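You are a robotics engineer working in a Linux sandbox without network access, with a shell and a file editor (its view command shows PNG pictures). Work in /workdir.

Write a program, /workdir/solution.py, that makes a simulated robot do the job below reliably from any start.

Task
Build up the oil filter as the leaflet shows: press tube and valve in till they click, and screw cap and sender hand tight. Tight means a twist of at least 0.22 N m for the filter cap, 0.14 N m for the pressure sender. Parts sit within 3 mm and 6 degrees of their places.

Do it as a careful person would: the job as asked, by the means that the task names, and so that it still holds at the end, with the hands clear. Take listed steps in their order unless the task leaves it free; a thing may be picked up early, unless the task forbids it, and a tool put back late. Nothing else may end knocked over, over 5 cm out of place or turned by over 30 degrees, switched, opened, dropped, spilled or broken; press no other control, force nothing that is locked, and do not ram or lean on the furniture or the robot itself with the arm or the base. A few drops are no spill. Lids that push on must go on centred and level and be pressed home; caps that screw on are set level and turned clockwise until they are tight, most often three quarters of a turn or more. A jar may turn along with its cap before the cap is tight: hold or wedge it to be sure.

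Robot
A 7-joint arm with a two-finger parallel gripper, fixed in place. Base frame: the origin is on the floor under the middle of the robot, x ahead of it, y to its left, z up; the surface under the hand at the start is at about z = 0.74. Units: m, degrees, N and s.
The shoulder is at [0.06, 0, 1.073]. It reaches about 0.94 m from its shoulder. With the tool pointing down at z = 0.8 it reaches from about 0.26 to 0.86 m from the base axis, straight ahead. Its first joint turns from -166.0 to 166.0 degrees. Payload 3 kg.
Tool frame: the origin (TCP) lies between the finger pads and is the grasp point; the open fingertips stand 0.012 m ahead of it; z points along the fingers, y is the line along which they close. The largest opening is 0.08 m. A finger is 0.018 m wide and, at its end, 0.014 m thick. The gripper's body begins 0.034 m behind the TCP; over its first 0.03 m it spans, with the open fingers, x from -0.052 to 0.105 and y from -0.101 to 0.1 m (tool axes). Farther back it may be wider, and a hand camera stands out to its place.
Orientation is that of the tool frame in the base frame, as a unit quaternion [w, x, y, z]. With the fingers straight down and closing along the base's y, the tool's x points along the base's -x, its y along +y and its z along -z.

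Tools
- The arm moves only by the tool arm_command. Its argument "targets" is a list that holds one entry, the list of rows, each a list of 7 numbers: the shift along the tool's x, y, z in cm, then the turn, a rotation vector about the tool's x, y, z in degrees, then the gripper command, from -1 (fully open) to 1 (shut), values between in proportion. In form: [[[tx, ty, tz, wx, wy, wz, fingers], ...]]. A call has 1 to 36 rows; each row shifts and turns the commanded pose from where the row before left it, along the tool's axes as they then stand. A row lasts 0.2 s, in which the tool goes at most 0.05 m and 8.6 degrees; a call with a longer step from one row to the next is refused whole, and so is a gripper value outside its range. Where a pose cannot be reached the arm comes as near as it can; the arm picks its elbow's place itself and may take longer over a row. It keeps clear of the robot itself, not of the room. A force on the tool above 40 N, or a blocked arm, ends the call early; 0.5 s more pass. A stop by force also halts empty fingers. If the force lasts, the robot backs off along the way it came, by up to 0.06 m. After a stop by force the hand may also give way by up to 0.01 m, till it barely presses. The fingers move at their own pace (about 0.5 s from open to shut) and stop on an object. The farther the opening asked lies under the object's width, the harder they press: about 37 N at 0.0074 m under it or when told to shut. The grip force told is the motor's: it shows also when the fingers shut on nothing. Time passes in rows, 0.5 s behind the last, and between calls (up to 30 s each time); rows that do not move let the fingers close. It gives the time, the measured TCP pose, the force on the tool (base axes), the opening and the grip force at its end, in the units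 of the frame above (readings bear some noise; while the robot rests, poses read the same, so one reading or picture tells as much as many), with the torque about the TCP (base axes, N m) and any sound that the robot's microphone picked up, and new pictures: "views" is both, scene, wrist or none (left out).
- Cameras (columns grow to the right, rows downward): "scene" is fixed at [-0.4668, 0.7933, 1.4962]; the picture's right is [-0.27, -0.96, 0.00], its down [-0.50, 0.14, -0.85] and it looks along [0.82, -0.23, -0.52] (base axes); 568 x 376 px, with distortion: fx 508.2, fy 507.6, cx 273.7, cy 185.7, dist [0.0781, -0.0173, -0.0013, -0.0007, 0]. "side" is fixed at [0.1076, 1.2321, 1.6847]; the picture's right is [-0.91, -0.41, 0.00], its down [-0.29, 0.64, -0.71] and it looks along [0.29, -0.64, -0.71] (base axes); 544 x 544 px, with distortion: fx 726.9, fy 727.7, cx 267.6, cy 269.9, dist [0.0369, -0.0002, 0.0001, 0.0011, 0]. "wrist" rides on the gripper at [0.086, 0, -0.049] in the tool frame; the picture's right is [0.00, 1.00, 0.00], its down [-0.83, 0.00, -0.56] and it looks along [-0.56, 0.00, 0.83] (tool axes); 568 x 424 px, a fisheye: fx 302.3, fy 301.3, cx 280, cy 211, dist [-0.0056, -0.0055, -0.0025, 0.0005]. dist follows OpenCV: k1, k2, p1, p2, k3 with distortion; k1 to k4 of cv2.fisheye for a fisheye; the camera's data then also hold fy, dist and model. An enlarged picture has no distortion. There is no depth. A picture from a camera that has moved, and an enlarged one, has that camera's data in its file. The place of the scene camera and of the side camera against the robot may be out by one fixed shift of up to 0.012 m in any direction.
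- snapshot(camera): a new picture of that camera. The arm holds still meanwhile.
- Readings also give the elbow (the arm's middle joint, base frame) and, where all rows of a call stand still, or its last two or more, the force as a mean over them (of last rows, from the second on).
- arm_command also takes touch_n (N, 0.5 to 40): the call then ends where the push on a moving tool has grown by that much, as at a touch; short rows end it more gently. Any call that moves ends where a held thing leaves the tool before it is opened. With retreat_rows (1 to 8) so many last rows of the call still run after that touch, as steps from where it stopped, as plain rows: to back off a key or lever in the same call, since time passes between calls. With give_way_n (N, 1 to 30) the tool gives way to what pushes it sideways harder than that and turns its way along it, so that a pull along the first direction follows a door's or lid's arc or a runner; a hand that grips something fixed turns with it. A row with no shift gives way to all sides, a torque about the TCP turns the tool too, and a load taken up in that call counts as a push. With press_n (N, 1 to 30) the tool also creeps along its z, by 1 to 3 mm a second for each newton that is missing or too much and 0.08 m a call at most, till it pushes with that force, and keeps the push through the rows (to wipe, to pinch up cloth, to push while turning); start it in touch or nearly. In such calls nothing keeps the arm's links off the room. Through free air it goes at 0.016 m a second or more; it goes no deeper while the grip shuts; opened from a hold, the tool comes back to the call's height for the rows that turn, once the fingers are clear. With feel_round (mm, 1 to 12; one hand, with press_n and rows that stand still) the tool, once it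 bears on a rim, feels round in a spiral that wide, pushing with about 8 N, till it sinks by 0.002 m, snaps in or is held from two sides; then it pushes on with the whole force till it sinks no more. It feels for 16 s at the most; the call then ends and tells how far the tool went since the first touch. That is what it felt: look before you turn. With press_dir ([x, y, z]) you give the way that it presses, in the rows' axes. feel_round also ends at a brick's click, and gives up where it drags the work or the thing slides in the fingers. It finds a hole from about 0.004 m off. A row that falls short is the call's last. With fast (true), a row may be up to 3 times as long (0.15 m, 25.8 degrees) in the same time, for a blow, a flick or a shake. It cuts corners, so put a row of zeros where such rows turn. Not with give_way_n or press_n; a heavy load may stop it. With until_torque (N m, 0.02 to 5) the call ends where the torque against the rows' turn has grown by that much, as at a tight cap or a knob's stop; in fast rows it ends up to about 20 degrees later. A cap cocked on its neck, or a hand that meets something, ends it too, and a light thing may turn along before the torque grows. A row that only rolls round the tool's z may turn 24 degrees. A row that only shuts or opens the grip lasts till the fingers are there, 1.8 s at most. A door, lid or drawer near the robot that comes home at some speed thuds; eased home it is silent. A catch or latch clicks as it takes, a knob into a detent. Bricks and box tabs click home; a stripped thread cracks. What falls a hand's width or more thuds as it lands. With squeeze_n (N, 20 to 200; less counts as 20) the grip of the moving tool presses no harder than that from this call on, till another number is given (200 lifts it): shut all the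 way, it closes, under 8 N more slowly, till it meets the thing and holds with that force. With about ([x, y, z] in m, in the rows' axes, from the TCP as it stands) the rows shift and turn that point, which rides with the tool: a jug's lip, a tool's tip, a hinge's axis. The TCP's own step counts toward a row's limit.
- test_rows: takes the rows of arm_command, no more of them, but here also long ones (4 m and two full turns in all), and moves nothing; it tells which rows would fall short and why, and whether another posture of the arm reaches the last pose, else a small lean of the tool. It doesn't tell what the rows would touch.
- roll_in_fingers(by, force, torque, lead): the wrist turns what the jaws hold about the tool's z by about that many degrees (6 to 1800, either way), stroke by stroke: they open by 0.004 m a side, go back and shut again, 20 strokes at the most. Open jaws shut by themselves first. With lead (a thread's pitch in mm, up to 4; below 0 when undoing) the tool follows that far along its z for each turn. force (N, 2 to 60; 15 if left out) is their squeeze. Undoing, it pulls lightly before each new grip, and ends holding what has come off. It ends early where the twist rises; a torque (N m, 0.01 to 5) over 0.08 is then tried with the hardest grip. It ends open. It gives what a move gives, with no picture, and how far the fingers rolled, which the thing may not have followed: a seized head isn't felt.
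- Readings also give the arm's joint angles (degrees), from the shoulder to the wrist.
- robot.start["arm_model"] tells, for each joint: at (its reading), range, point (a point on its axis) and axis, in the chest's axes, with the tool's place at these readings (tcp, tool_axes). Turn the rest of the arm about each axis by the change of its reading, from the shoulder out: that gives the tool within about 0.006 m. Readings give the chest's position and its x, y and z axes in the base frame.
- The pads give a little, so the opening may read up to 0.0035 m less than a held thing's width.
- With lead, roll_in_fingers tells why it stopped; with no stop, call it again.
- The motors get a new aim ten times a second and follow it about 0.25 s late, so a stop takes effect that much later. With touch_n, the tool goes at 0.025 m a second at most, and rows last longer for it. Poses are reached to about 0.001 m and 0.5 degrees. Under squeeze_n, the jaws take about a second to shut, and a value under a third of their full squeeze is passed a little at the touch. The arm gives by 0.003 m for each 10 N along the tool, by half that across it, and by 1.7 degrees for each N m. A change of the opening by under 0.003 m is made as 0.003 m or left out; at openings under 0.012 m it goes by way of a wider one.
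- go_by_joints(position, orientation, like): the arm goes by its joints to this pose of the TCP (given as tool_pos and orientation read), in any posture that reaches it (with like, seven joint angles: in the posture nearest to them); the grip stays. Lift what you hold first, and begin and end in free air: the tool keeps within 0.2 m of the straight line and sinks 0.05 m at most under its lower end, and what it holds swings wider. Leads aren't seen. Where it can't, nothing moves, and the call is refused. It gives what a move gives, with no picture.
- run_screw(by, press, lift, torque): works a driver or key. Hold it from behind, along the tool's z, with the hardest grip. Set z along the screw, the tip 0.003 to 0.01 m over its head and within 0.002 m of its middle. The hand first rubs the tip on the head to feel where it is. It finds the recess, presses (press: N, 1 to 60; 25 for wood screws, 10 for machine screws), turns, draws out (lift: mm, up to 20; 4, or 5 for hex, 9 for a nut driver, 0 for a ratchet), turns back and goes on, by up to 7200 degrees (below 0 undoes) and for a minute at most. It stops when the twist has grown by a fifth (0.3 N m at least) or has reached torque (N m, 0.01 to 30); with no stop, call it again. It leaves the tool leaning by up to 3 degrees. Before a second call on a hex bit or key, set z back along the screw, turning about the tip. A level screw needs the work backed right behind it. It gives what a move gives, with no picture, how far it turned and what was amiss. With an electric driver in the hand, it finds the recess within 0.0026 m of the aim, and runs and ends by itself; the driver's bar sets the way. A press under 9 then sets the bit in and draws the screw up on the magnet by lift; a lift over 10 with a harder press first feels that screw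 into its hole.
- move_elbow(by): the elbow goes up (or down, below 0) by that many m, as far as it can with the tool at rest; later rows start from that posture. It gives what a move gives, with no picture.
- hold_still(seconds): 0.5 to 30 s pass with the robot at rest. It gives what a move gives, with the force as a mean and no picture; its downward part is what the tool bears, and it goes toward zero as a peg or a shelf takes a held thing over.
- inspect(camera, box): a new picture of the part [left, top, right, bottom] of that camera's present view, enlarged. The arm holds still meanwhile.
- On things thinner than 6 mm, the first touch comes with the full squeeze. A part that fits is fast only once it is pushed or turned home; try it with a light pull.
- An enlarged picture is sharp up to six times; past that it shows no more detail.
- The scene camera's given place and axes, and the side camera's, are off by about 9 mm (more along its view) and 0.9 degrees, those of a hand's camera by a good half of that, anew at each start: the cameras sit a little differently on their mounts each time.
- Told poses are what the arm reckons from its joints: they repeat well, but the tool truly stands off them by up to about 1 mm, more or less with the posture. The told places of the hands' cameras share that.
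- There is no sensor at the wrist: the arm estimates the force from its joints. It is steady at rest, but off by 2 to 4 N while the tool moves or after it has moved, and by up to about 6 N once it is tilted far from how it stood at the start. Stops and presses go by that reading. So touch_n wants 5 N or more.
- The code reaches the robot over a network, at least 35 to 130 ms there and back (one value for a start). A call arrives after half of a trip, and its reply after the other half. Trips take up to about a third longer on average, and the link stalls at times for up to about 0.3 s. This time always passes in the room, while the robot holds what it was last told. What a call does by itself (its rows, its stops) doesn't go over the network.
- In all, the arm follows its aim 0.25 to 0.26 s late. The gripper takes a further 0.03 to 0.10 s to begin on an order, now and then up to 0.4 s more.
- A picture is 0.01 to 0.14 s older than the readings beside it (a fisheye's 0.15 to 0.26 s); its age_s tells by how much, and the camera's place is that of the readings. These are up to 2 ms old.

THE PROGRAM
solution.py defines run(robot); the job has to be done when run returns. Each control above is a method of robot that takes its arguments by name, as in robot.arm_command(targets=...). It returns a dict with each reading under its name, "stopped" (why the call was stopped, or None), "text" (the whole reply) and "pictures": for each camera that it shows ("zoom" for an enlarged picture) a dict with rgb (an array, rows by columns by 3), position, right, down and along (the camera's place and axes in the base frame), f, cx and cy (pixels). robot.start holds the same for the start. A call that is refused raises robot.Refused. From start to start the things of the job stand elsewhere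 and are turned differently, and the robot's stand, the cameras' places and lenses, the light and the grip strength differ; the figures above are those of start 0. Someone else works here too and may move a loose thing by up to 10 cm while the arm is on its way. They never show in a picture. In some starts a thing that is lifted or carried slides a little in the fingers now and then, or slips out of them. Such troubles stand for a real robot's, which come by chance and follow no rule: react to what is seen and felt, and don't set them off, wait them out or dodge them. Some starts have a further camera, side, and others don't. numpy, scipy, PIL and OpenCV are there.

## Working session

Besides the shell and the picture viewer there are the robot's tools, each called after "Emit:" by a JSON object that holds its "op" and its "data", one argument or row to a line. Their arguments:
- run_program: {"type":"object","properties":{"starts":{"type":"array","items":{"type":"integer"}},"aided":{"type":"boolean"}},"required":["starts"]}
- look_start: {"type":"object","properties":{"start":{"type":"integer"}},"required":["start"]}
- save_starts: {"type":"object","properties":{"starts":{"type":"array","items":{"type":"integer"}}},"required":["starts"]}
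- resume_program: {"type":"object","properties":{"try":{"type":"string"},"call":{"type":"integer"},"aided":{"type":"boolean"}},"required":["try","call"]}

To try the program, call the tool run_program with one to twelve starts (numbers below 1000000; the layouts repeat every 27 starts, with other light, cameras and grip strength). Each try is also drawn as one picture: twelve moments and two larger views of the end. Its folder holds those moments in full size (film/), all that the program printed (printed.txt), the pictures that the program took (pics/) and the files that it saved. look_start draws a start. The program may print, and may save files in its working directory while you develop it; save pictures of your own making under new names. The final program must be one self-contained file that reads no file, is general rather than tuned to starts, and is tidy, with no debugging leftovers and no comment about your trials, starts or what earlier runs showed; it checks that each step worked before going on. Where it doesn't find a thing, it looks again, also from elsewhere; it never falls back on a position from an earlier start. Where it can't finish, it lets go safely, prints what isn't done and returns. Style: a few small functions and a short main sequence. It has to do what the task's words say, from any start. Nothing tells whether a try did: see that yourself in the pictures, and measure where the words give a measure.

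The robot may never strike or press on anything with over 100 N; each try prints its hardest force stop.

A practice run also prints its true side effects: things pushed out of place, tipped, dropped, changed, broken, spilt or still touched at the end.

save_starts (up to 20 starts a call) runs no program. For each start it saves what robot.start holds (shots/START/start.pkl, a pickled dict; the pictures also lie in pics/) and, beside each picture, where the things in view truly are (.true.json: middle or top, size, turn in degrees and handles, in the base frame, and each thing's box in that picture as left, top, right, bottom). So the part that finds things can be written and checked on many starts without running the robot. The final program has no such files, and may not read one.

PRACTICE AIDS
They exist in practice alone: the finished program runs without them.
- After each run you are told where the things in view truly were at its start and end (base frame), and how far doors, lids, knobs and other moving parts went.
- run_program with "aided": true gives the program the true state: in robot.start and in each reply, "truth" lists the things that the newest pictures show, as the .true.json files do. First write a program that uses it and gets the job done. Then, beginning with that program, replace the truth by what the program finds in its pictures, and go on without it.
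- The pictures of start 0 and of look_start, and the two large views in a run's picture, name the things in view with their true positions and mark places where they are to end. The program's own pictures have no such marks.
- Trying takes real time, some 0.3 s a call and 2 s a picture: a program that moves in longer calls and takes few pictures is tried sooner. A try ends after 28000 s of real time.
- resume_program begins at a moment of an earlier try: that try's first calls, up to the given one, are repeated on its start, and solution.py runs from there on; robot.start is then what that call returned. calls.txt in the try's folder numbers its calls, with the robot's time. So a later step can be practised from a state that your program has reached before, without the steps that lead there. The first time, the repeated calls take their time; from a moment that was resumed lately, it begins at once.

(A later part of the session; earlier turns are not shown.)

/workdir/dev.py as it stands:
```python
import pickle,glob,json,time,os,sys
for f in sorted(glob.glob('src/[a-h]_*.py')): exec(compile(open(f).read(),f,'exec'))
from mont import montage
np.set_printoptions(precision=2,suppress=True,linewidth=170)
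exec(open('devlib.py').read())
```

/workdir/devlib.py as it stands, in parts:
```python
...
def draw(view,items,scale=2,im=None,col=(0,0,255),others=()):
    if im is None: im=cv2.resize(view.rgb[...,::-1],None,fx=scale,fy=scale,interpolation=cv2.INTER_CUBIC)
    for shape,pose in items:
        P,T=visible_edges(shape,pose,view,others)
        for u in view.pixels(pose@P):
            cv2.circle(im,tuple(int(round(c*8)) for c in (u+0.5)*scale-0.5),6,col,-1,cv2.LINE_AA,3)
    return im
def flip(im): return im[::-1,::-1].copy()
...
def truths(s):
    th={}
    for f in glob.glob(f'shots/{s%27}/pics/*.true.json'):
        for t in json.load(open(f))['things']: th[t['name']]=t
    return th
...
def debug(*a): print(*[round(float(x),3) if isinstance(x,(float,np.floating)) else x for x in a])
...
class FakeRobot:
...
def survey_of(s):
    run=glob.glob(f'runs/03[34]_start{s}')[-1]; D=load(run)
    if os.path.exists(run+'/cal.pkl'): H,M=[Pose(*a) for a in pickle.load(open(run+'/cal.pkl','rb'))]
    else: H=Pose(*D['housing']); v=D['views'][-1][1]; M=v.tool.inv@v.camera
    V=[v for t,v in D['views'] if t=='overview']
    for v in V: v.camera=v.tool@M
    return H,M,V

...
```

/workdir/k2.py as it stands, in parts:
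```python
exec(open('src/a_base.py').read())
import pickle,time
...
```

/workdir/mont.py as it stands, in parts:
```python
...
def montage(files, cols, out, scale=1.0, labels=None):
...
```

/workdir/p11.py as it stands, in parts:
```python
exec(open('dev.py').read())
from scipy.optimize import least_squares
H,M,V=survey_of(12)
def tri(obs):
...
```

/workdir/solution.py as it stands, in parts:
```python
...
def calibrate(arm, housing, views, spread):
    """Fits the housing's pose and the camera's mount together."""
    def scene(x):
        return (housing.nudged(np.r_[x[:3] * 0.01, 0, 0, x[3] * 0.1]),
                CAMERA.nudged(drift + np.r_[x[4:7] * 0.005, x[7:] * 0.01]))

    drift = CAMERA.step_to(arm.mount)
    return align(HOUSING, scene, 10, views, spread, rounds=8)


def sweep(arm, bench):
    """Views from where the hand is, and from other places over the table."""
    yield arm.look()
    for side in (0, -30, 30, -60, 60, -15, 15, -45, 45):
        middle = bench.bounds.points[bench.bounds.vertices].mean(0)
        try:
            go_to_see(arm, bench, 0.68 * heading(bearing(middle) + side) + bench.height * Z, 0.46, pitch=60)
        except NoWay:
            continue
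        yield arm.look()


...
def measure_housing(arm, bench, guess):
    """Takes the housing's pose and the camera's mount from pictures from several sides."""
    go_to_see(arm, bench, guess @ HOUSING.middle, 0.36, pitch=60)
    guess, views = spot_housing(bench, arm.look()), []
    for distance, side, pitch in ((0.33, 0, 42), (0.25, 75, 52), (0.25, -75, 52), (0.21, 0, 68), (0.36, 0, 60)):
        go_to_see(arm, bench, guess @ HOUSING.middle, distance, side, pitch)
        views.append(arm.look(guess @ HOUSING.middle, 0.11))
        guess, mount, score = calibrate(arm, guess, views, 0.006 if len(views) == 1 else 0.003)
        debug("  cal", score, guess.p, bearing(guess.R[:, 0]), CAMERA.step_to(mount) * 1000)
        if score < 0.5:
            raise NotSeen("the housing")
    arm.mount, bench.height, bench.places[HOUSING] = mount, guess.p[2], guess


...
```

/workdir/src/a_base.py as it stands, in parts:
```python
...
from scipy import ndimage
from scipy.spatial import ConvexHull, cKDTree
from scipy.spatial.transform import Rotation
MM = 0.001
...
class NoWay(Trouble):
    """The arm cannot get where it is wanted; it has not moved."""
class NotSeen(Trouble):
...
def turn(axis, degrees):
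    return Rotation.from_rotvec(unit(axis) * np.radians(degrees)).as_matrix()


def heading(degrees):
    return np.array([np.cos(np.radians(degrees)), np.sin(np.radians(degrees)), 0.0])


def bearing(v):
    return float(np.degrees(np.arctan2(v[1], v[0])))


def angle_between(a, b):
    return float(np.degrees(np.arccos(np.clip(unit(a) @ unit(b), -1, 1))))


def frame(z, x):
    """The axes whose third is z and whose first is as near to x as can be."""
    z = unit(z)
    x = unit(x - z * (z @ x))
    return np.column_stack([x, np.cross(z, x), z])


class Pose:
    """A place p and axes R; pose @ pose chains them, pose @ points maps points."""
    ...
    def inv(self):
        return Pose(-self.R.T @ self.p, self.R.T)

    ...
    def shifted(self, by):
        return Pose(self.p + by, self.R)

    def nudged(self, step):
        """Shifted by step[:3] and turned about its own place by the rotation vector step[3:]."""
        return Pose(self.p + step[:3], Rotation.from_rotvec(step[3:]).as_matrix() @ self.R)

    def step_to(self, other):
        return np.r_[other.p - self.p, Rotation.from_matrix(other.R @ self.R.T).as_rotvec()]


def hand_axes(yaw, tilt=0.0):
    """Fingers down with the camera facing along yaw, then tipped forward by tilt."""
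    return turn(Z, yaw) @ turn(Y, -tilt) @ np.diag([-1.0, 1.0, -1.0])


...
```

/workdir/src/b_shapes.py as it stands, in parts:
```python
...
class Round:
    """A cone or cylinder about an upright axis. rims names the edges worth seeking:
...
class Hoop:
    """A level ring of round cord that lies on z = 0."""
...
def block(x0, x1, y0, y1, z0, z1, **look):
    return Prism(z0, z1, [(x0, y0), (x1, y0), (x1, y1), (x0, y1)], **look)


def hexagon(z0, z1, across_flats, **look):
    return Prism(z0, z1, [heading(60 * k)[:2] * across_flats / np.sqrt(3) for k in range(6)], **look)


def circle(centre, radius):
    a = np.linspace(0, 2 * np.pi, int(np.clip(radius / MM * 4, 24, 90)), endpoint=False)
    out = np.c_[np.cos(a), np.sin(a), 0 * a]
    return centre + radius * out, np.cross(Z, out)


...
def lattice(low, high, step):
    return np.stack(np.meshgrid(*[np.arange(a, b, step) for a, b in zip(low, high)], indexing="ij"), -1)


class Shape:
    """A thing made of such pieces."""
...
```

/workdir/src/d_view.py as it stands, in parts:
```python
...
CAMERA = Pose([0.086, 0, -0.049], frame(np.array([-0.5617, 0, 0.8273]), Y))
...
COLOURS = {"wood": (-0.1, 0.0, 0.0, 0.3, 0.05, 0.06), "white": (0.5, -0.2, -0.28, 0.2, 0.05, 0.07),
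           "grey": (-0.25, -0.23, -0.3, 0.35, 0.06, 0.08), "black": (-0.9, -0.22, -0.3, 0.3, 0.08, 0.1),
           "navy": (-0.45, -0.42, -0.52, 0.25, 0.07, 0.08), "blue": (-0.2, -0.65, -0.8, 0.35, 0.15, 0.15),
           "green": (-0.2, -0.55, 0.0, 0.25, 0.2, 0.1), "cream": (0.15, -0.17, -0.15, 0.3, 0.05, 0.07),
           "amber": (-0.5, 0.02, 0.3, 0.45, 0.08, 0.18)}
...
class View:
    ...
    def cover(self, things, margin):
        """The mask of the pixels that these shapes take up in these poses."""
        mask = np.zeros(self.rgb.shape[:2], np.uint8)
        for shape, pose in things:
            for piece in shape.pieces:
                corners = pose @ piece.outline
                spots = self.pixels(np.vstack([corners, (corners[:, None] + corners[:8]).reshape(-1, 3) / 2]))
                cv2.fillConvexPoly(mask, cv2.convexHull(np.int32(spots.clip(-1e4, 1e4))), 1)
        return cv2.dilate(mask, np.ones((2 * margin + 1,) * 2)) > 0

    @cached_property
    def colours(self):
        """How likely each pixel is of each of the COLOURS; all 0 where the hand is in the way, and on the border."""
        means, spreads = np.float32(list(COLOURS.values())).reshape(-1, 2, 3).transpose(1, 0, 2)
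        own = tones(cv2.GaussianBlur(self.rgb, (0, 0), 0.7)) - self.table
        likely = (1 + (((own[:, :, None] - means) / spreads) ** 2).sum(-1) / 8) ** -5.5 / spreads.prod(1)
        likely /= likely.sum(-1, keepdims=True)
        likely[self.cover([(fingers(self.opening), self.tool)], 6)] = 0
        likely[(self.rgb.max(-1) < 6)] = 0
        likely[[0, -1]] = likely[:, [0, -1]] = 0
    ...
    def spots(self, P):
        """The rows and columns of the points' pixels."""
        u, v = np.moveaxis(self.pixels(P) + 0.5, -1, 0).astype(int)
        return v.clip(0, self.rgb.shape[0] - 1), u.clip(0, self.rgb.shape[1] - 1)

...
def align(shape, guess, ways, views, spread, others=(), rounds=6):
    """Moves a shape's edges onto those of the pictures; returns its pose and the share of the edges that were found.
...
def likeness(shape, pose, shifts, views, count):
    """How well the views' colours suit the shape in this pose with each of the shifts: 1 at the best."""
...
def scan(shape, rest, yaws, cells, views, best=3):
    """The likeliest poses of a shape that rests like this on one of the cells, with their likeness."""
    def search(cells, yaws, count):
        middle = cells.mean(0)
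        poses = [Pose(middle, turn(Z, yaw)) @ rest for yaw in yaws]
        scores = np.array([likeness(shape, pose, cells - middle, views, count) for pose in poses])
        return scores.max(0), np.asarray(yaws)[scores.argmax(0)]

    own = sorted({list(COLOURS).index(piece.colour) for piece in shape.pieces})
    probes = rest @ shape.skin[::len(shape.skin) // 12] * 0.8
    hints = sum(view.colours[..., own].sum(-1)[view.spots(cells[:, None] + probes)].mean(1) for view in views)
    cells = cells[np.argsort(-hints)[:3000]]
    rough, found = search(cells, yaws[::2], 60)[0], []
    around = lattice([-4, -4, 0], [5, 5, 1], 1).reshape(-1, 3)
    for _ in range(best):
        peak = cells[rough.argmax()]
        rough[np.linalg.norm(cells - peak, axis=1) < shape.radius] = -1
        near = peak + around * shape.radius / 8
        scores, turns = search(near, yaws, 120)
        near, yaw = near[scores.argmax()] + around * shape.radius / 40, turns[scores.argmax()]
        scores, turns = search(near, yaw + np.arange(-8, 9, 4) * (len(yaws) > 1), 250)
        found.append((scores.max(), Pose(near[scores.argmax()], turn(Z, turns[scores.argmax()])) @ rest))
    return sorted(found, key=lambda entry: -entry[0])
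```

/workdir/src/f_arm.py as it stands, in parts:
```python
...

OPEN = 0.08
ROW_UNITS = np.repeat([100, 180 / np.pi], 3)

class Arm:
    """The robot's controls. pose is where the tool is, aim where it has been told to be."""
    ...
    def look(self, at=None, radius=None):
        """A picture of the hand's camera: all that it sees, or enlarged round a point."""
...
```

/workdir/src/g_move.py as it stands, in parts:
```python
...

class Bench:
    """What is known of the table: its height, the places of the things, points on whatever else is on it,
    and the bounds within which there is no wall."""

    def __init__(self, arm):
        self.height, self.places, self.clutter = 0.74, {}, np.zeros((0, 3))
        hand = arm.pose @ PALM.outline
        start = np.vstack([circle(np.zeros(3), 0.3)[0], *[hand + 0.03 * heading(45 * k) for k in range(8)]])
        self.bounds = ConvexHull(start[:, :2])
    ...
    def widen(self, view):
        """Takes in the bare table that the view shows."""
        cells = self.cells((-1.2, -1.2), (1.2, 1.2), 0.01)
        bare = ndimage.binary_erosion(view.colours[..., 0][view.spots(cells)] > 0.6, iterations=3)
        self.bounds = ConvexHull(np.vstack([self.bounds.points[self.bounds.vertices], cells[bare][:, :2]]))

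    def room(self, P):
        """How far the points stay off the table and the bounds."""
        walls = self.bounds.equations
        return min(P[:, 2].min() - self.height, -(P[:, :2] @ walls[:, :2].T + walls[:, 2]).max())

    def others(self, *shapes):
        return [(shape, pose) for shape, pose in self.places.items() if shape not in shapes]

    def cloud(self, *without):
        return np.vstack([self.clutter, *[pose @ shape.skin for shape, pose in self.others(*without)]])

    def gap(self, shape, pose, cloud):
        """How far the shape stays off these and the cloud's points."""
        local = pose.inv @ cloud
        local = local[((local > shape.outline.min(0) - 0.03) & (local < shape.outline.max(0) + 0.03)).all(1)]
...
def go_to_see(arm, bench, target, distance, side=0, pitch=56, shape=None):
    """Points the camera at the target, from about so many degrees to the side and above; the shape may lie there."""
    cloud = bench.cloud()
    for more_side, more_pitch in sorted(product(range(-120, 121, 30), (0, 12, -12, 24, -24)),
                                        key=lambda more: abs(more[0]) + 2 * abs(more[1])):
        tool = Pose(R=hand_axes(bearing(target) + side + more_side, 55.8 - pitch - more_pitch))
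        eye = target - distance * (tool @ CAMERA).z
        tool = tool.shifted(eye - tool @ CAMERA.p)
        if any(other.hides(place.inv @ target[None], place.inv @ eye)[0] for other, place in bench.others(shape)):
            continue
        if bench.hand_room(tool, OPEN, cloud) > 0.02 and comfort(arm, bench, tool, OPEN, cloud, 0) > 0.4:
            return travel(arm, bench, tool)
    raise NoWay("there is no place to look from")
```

```bash
cd /workdir && cat > src/c_models.py <<'EOF'


# ---------------------------------------------------------------- the things of the job

class Part(Shape):
    """A loose part, with its origin at its lower end. Lengths are given in mm and kept in m.

    rests: the ways it may lie, as the height of its middle and the tilt of its axis;
    holds: the ways to take it, as the height of the grip on it, the tilt of the hand, and the grip's offset in x and y;
    width and squeeze: of that grip;
    seat: where it belongs, as x and z on the housing;
    mouth: how high its lower end is where it begins to go on or in, and sits: how high at the most once it has.
    """

    def __init__(self, name, pieces, rests, holds, width, squeeze, seat, mouth, sits):
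        super().__init__(*pieces)
        self.name, self.width, self.squeeze = name, width * MM, squeeze
        self.rests = [Pose(height * MM * Z, turn(Y, tilt)) @ Pose(-self.middle) for height, tilt in rests]
        self.holds = [Pose(np.array([x, y, height]) * MM, hand_axes(0, tilt)) for height, tilt, x, y in holds]
        self.seat, self.mouth, self.sits = np.array([seat[0], 0, seat[1]]) * MM, mouth * MM, sits * MM
        self.opening = min(OPEN, self.width + 14 * MM)


OPEN = 0.08
HOUSING = Shape(block(-61.5, 115, -54.6, 54.6, 0, 6, rims="1", colour="navy"),
                Round(6, 40, 38, bore=25, rims="1", colour="grey"),
                Round(40, 52.3, 27.3, bore=25, rims="1b", colour="grey"),
                Round(6, 34, 25, bore=6.6, rims="b", colour="grey"),
                Round(6, 33.7, 15, bore=5.2, at=(80, 0), rims="1b", colour="grey"),
                block(36, 68, -9, 9, 6, 27, colour="grey"))
BOARD = Shape(block(-40, 118, -45, 45, 0, 16, rims="01s"),
              block(-30, 30, 16.2, 21.6, 16, 24, rims="1"), block(-30, 30, -21.6, -16.2, 16, 24, rims="1"),
              Round(15.9, 16.01, 5.3, at=(58, 0), rims="1"), Round(15.9, 16.01, 4.7, at=(98, -24), rims="1"))
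TUBE = Part("centre tube",
            [Round(0, 10, 5.5, rims="0s", colour="cream"), Round(10, 60, 8.9, rims="s", colour="cream"),
             Round(60, 72.5, 9, bore=4.5, rims="0s", colour="cream"), Round(72.5, 74, 9, 7.7, bore=4.5, colour="cream")],
            rests=[(43, 0), (9, 90)],
            holds=[(54, 0, 0, 0), (56, 20, 0, 0), (56, -20, 0, 0), (58, 35, 0, 0), (52, -75, 6.5, 0), (54, -55, 6, 0)],
            width=18, squeeze=200, seat=(0, 26), mouth=34, sits=32)
ELEMENT = Part("filter element",
               [Round(0, 3, 22.8, bore=10, rims="0", colour="black"), Round(3, 59, 22.4, bore=10, rims="s", colour="amber"),
                Round(59, 62, 22.8, bore=10.5, rims="01s", colour="black")],
               rests=[(31, 0), (22.8, 90)],
               holds=[(54, 0, 0, 0), (54, 20, 0, 0), (54, -20, 0, 0), (54, 35, 0, 0), (42, -70, 2, 0), (48, -50, 3, 0)],
               width=45.6, squeeze=20, seat=(0, 36), mouth=100, sits=39)
VALVE = Part("bypass valve",
             [Round(0, 10, 4.1, rims="s", colour="amber"), Round(10, 11.5, 11, rims="0", colour="amber"),
              Round(11.5, 19.9, 10.3, colour="cream"), Round(19.9, 21, 10.9, rims="01", colour="amber")],
             rests=[(10.7, 0), (11, 90)],
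             holds=[(22, 0, 0, 0), (24, 20, 0, 0), (24, -20, 0, 0), (24, 35, 0, 0), (21, -75, 5, 0), (23, -55, 6, 0),
                    (26, 0, 5, 0), (26, 0, -5, 0)],
             width=22, squeeze=200, seat=(0, 91), mouth=100, sits=97)
RING = Part("sealing ring", [Hoop(30, 2, colour="green")],
            rests=[(26, 0), (2, 0)],
            holds=[(height, tilt, 0, y) for height, tilt in ((11, 0), (12, 20), (12.7, 0)) for y in (30, -30)],
            width=4, squeeze=20, seat=(0, 40), mouth=102, sits=42)
CAP = Part("filter cap",
           [Round(0, 8.5, 33.2, bore=28, rims="01s", colour="black"), Round(8.5, 66, 32.3, bore=28, rims="s", colour="black"),
            Round(66, 72, 32.3, 30.5, colour="black"), Round(72, 77, 30.5, 25.8, rims="1", colour="black"),
            hexagon(77, 93, 27, rims="01s", colour="black")],
           rests=[(33, 90), (46.5, 0)],
           holds=[(66, 0, 0, 0), (50, -70, 6, 0), (44, -85, 5, 0), (58, -55, 6, 0), (62, -40, 5, 0)],
           width=67, squeeze=200, seat=(0, 45), mouth=54, sits=56)
SENDER = Part("pressure sender",
              [Round(0, 9.2, 4.4, rims="s", colour="amber"), hexagon(9.2, 20.2, 24, rims="01s", colour="amber"),
               Round(20.2, 25.2, 10.3, rims="1s", colour="amber"), Round(25.2, 42, 9.45, rims="s", colour="blue"),
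               Round(42, 49, 6.45, rims="1s", colour="blue")],
              rests=[(11, 96), (24.5, 0)],
              holds=[(35, -80, 5.5, 0), (37, -65, 7, 0), (39, -50, 7.5, 0), (34, -95, 5, 0), (41, -35, 0, 0)],
              width=18.9, squeeze=200, seat=(80, 25), mouth=33.7, sits=32.8)
PARTS = [TUBE, ELEMENT, VALVE, RING, CAP, SENDER]

PALM = Shape(block(-19, 19, -101, 101, -45, -34), block(-24, 24, -101, 101, -60, -45), block(-32, 32, -101, 101, -105, -60),
             block(-52, -19, -15, 15, -82, -45), block(74, 114, -14, 14, -82, -41), block(30, 55, -8, 8, -105, -75),
             block(55, 80, -8, 8, -92, -60), block(-27, 27, -88, 0, -140, -108), Round(-270, -105, 48))


@lru_cache(maxsize=None)
def fingers(opening):
    half = opening / 2 / MM
    return Shape(*[block(-9, 9, *sorted([side * (half + a), side * (half + b)]), z0, z1)
                   for side in (-1, 1) for a, b, z0, z1 in ((0, 14, -8, 12), (3, 20, -17, -8), (8, 28, -36, -17))])
EOF
python - <<'EOF'
s=open('src/b_shapes.py').read()
s=s.replace("heading(60 * k)[:2]","heading(30 + 60 * k)[:2]")
open('src/b_shapes.py','w').write(s)
s=open('src/f_arm.py').read()
s=s.replace("OPEN = 0.08\n","")
open('src/f_arm.py','w').write(s)
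s=open('src/a_base.py').read()
s=s.replace("from scipy.spatial import ConvexHull, cKDTree","from scipy.optimize import least_squares\nfrom scipy.spatial import ConvexHull")
open('src/a_base.py','w').write(s)
s=open('src/d_view.py').read()
s=s.replace('''    for _ in range(best):
        peak = cells[rough.argmax()]
''','''    while len(found) < best and rough.max() > -1:
        peak = cells[rough.argmax()]
''')
s=s.replace('''    @cached_property
    def soft(self):''','''    def shows(self, P, colour):
        """How likely the points show in this colour."""
        return self.colours[(*self.spots(P), list(COLOURS).index(colour))]

    @cached_property
    def soft(self):''')
open('src/d_view.py','w').write(s)
s=open('src/g_move.py').read()
s=s.replace('''view.colours[..., 0][view.spots(cells)] > 0.6''','''view.shows(cells, "wood") > 0.6''')
s=s.replace('''    def room(self, P):
        """How far the points stay off the table and the bounds."""
        walls = self.bounds.equations
        return min(P[:, 2].min() - self.height, -(P[:, :2] @ walls[:, :2].T + walls[:, 2]).max())
''','''    def room(self, P):
        """How far the points stay off the table and the bounds."""
        return min(P[:, 2].min() - self.height, depth_in(self.bounds, P).min())

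    def ground(self, middle, reach, step):
        """Cells round a point, on the table or on the housing's plate."""
        cells = self.cells((-reach, -reach), (reach, reach), step, Pose(middle)).reshape(-1, 3)
        plate = HOUSING.pieces[0]
        cells[plate.distance(self.places[HOUSING].inv @ cells + plate.z1 / 2 * Z) < 0, 2] += plate.z1
        return cells

    def seat(self, part):
        return Pose(self.places[HOUSING] @ part.seat)
''')
s=s.replace('''class Bench:''','''def depth_in(hull, P):
    return -(P[..., :2] @ hull.equations[:, :2].T + hull.equations[:, 2]).max(-1)


class Bench:''')
open('src/g_move.py','w').write(s)
EOF
cat > src/h_find.py <<'EOF'


# ---------------------------------------------------------------- finding the housing

ANY_WAY = np.diag([0.01, 0.01, 0.01, 0.05, 0.05, 0.05])


def sweep(arm, bench):
    """Views from where the hand is, and from other places over the table."""
    yield arm.look()
    for side in (0, -30, 30, -60, 60, -15, 15, -45, 45):
        middle = bench.bounds.points[bench.bounds.vertices].mean(0)
        try:
            go_to_see(arm, bench, 0.68 * heading(bearing(middle) + side) + bench.height * Z, 0.46, pitch=60)
        except NoWay:
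            continue
        yield arm.look()


def spot_housing(bench, view, least):
    bench.widen(view)
    cells = bench.cells((-0.9, -0.9), (0.9, 0.9), 0.01)
    cells = cells[np.abs(np.linalg.norm(cells[..., :2], axis=2) - 0.6) < 0.3]
    score, guess = scan(HOUSING, Pose(-HOUSING.middle * [1, 1, 0]), range(0, 360, 15), cells, [view])[0]
    debug("spot", score, guess.p, bearing(guess.R[:, 0]))
    if score < least:
        raise NotSeen("the housing")
    return guess


def hand_eye(sightings, guess):
    """The housing's pose and the camera's mount that best suit the sightings: the tool's pose and what the camera saw."""
    def unpack(x):
        return guess.nudged(np.r_[x[:3], 0, 0, x[3]]), CAMERA.nudged(x[4:])

    def misfit(x):
        housing, mount = unpack(x)
        errors = [housing.step_to(tool @ mount @ seen) / np.repeat([0.6 * MM, 0.004], 3) for tool, seen in sightings]
        return np.r_[np.ravel(errors), x[4:] / np.repeat([6 * MM, 0.008], 3)]

    return unpack(least_squares(misfit, np.zeros(10)).x)


def measure_housing(arm, bench, guess):
    """Takes the housing's pose and the camera's mount from pictures from several sides."""
    go_to_see(arm, bench, guess @ HOUSING.middle, 0.36, pitch=60)
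    guess, sightings = spot_housing(bench, arm.look(), 0.25), []
    shifts = lattice([-0.03, -0.03, 0], [0.031, 0.031, MM], 3 * MM).reshape(-1, 3)
    for distance, side, pitch in ((0.33, 0, 42), (0.25, 75, 52), (0.25, -75, 52), (0.21, 0, 68), (0.36, 0, 60)):
        go_to_see(arm, bench, guess @ HOUSING.middle, distance, side, pitch)
        view = arm.look(guess @ HOUSING.middle, 0.11)
        nearer = guess.shifted(shifts[likeness(HOUSING, guess, shifts, [view], 300).argmax()])
        pose, score = align(HOUSING, nearer, ANY_WAY, [view], 4 * MM, rounds=8)
        debug("  cal", score, pose.p)
        if score > 0.7:
            sightings.append((view.tool, view.camera.inv @ pose))
            guess, arm.mount = hand_eye(sightings, guess)
        elif not sightings:
            break
    if len(sightings) < 4:
        arm.mount = CAMERA
        raise NotSeen("the housing")
    debug("housing", guess.p, bearing(guess.R[:, 0]), CAMERA.step_to(arm.mount) * 1000)
    bench.height, bench.places[HOUSING] = guess.p[2], guess


def find_housing(arm, bench):
    for view in sweep(arm, bench):
        with suppress(NoWay, NotSeen):
            return measure_housing(arm, bench, spot_housing(bench, view, 0.36))
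    raise NotSeen("the housing")


# ---------------------------------------------------------------- finding the parts

def overview(arm, bench, wider):
    """Whole pictures of the table round the housing."""
    stations = [(-0.15, 0.05, 60), (0.04, 0.05, 72), (0.22, 0.05, 60)]
    if wider:
        stations += [(0.35, -0.1, 70), (0.05, -0.15, 80), (-0.3, -0.1, 70)]
    views = []
    for along, out, pitch in stations:
        target = bench.places[HOUSING] @ (along * X)
        with suppress(NoWay):
            go_to_see(arm, bench, target + out * heading(bearing(target)), 0.43, pitch=pitch)
            views.append(arm.look())
            bench.widen(views[-1])
    if not views:
        raise NoWay("there is no place to look from")
    return views


def resting_ways(pose):
    """How a thing that rests about like this may be off."""
    spin = np.r_[np.cross(pose.z, np.zeros(3)), 0.3 * pose.z]
    return np.vstack([np.diag([0.004, 0.004, 0.002, 0.04, 0.04, 0.15]), spin])


def candidates(bench, part, views, cells, best):
    """The poses in which the part may rest on these cells, with their merit (2 at the best), the likeliest first."""
    found, others = [], bench.others(part)
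    for rest in part.rests:
        yaws = [0] if abs(rest.z[2]) > 0.9 else range(0, 360, 15)
        for colours, guess in scan(part, rest, yaws, cells, views, best):
            if colours < 0.15:
                continue
            pose, edges = align(part, guess, resting_ways(guess), views, 2 * MM, others, rounds=5)
            sunk = [other.distance(place.inv @ (pose @ part.skin)) < -3 * MM for other, place in others if other != BOARD]
            afar = max(0, np.linalg.norm(pose.p - bench.places[HOUSING] @ (0.05 * X)) - 0.33)
            if np.any(sunk, axis=0).mean() < 0.1:
                found.append((colours + edges - 1.5 * afar, pose, colours, edges))
    return sorted(found, key=lambda entry: -entry[0])


def place_board(bench, views):
    """Finds how the board is turned under the ring."""
    middle = bench.places[RING].p * [1, 1, 0] + bench.height * Z
    ways = np.diag([0.003, 0.003, 0, 0, 0, 0.15])[[0, 1, 5]]
    fits = [align(BOARD, Pose(middle, turn(Z, yaw)), ways, views, 4 * MM, rounds=3) for yaw in range(0, 360, 12)]
    bench.places[BOARD] = max(fits, key=lambda fit: fit[1])[0]
    debug("board", sorted([round(float(f[1]), 2) for f in fits])[::-1][:6], bearing(bench.places[BOARD].R[:, 0]))


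def map_clutter(bench, views):
    """Points on whatever else is on the table. It counts as low, except that white card leans back to a good height."""
    housing, step = bench.places[HOUSING], 0.005
    away = Pose(housing.p, frame(Z, housing.R[:, 0] * np.sign(housing.R[:, 1] @ housing.p)))
    cells = bench.cells((-0.6, -0.35), (0.6, 0.6), step, away)
    bare = np.any([view.shows(cells, "wood") > 0.4 for view in views], axis=0)
    clear = [(view.shows(cells, "wood") > 0) & ~view.cover(bench.others(), 5)[view.spots(cells)] for view in views]
    white = np.any([(view.shows(cells, "white") + view.shows(cells, "cream") > 0.7) & mask
                    for view, mask in zip(views, clear)], axis=0)
    on_table = depth_in(ConvexHull(cells[ndimage.binary_erosion(bare, iterations=2)][:, :2]), cells) > 0
    taken = ndimage.binary_opening(np.any(clear, axis=0) & ~bare & on_table, np.ones((3, 3)))
    card = ndimage.binary_dilation(ndimage.binary_opening(white & taken, np.ones((3, 3))), np.ones((13, 25)))
    slope = np.zeros(taken.shape)
    for j in range(1, slope.shape[1]):
        rising = (slope[:, j - 1] > 0) & ~bare[:, j] | taken[:, j] & card[:, j]
        slope[rising, j] = np.maximum(slope[rising, j - 1], 0.015) + 1.75 * step
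    heights = np.maximum(0.05 * taken, ndimage.grey_closing(slope.clip(0, 0.28), (15, 1)))
    beside = ndimage.minimum_filter(heights, 5)
    return np.vstack([(cells + z * Z)[::2, ::2][((heights >= z) & (beside < z + 0.01))[::2, ::2]]
                      for z in np.arange(0.01, 0.285, 0.01)])


def survey(bench, parts, views):
    """Notes where these loose parts and the other things are. Returns the places where each part may be."""
    cells, found = bench.ground(bench.places[HOUSING] @ (0.05 * X), 0.55, 0.005), {}
    for part in parts:
        bench.places.pop(part, None)
    for part in sorted(parts, key=lambda part: -part.radius):
        found[part] = [entry for entry in candidates(bench, part, views, cells, 2) if entry[0] > 0.6]
        if found[part]:
            bench.places[part] = found[part][0][1]
    if found.get(RING) and bench.places[RING].p[2] > bench.height + 0.015:
        place_board(bench, views)
    bench.clutter = map_clutter(bench, views)
    return found
EOF
cat > p12.py <<'EOF'
exec(open('dev.py').read())
ims=[]
for s in [int(a) for a in sys.argv[1:]]:
    H,M,V=survey_of(s); th=truths(s)
    b=Bench(Arm(FakeRobot(s))); b.height=H.p[2]; b.places[HOUSING]=H
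    for v in V: b.widen(v)
    t0=time.time(); F=survey(b,PARTS,V); print(s,'t',round(time.time()-t0,1),len(b.clutter))
    for part in PARTS:
        c=np.array(th[part.name]['centre'])
        print('   %-16s'%part.name,' | '.join(f"{m:.2f} ({co:.2f} {e:.2f}) t{angle_between(p.z,Z):.0f} d{np.linalg.norm(p@part.middle-c)*1e3:3.0f}" for m,p,co,e in F[part][:3]))
    im=draw(V[1],b.others(),1)
    top=np.full((424,568,3),255,np.uint8)
    for P in (b.cloud(),):
        P=P[np.argsort(P[:,2])]; Q=H.inv@P
        for q in Q: cv2.circle(top,(int(284+q[0]*450),int(280-q[1]*450)),2,[int(c) for c in cv2.applyColorMap(np.uint8([[min(255,max(0,q[2])*900)]]),cv2.COLORMAP_JET)[0,0]],-1)
    ims+=[flip(im),top]
montage(ims,4,'v/a.png',0.75)
EOF
python p12.py 6 12 19 22 5 7
```

```text
board [0.76, 0.67, 0.55, 0.52, 0.5, 0.49] 48.684
6 t 24.6 9029
   centre tube      1.68 (0.76 0.93) t1 d  3 | 1.27 (0.47 0.80) t101 d 50 | 0.99 (0.24 0.76) t9 d181
   filter element   1.39 (0.41 0.99) t0 d  3 | 0.66 (0.24 0.42) t91 d 13
   bypass valve     1.69 (0.73 0.96) t3 d  1 | 1.53 (0.70 0.83) t5 d 63 | 1.20 (0.43 0.77) t104 d  6
   sealing ring     1.73 (0.81 0.92) t2 d  3 | 1.20 (0.38 0.82) t4 d 20
   filter cap       1.58 (0.74 0.85) t91 d  1 | 1.03 (0.58 0.45) t6 d 15 | 0.93 (0.33 0.60) t1 d352
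   pressure sender  1.52 (0.66 0.86) t97 d  2 | 1.00 (0.23 0.77) t4 d 17 | 0.98 (0.40 0.59) t102 d 67
board [0.82, 0.78, 0.59, 0.55, 0.54, 0.5] 66.794
12 t 20.1 9678
   centre tube      1.74 (0.79 0.95) t1 d  3 | 1.19 (0.40 0.79) t84 d 37 | 0.94 (0.34 0.60) t91 d202
   filter element   1.79 (0.81 0.98) t1 d  4 | 1.48 (0.50 0.98) t2 d  4 | 1.13 (0.59 0.54) t95 d 16
   bypass valve     1.69 (0.72 0.97) t7 d  2 | 1.68 (0.71 0.97) t5 d210 | 0.90 (0.43 0.46) t96 d 10
   sealing ring     1.85 (0.92 0.92) t2 d  0 | 1.21 (0.29 0.92) t4 d 15
   filter cap       1.47 (0.63 0.84) t90 d  4 | 0.93 (0.35 0.58) t5 d478 | 0.80 (0.48 0.68) t93 d309
   pressure sender  1.63 (0.72 0.91) t92 d  1 | 0.84 (0.19 0.84) t7 d406
board [0.88, 0.87, 0.59, 0.54, 0.53, 0.53] 14.224
19 t 24.7 9067
   centre tube      1.50 (0.69 0.82) t4 d  2 | 1.08 (0.38 0.70) t97 d 56
   filter element   1.76 (0.78 0.98) t0 d  1 | 0.90 (0.45 0.46) t88 d 14
   bypass valve     1.56 (0.62 0.94) t87 d  1 | 1.45 (0.50 0.95) t90 d 74 | 1.13 (0.42 0.71) t15 d 11
   sealing ring     1.84 (0.94 0.90) t2 d  3 | 1.14 (0.26 0.88) t2 d 13
   filter cap       0.84 (0.26 0.58) t5 d351 | 0.79 (0.44 0.66) t88 d515 | 0.74 (0.44 0.65) t91 d516
   pressure sender  1.57 (0.67 0.90) t98 d  1 | 0.91 (0.28 0.63) t9 d 15 | 0.86 (0.25 0.62) t7 d 76
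board [0.75, 0.72, 0.55, 0.5, 0.47, 0.45] 64.287
22 t 23.6 9938
   centre tube      1.63 (0.73 0.90) t2 d  1 | 1.21 (0.43 0.79) t93 d 53 | 0.93 (0.32 0.61) t90 d182
   filter element   1.80 (0.81 0.99) t1 d  2 | 0.93 (0.51 0.43) t84 d 18
   bypass valve     1.75 (0.76 0.99) t4 d  2 | 1.40 (0.58 0.83) t89 d162 | 1.17 (0.38 0.80) t110 d  4
   sealing ring     1.73 (0.84 0.89) t3 d  5 | 1.31 (0.42 0.90) t5 d 19
   filter cap       1.53 (0.62 0.92) t89 d  3 | 1.04 (0.46 0.57) t4 d 22 | 0.87 (0.31 0.57) t1 d491
   pressure sender  1.59 (0.67 0.91) t98 d  5 | 1.02 (0.30 0.72) t10 d  9 | 0.83 (0.20 0.82) t5 d613
board [0.79, 0.77, 0.53, 0.5, 0.5, 0.48] 44.046
5 t 23.8 9528
   centre tube      1.62 (0.75 0.87) t1 d  1 | 1.05 (0.42 0.63) t85 d 33 | 0.98 (0.29 0.69) t93 d184
   filter element   1.45 (0.46 0.99) t0 d  3 | 0.66 (0.25 0.40) t83 d 13
   bypass valve     1.64 (0.68 0.97) t6 d  3 | 1.49 (0.63 0.86) t9 d 51 | 1.28 (0.46 0.81) t96 d  4
   sealing ring     1.80 (0.87 0.94) t3 d  3 | 1.13 (0.31 0.83) t1 d 22
   filter cap       1.46 (0.60 0.86) t91 d  2 | 0.97 (0.41 0.55) t1 d 21 | 0.77 (0.42 0.65) t90 d364
   pressure sender  1.62 (0.69 0.93) t98 d  2 | 1.09 (0.41 0.68) t88 d 52 | 1.05 (0.30 0.74) t6 d 12
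board [0.8, 0.76, 0.56, 0.54, 0.51, 0.48] 38.314
7 t 23.0 8609
   centre tube      1.71 (0.77 0.94) t2 d  3 | 1.17 (0.48 0.69) t88 d 40 | 0.61 (0.36 0.55) t90 d394
   filter element   1.35 (0.38 0.97) t1 d  5 | 0.62 (0.16 0.47) t89 d291
   bypass valve     1.74 (0.81 0.93) t8 d  4 | 1.46 (0.48 0.98) t92 d297 | 1.12 (0.42 0.70) t102 d  5
   sealing ring     1.72 (0.82 0.90) t2 d  7 | 1.32 (0.40 0.92) t4 d 18
   filter cap       1.51 (0.64 0.88) t91 d  4 | 1.03 (0.50 0.53) t3 d  9 | 0.83 (0.47 0.73) t89 d511
   pressure sender  1.53 (0.63 0.90) t97 d  5 | 0.92 (0.44 0.48) t89 d294 | 0.85 (0.22 0.64) t16 d286
```

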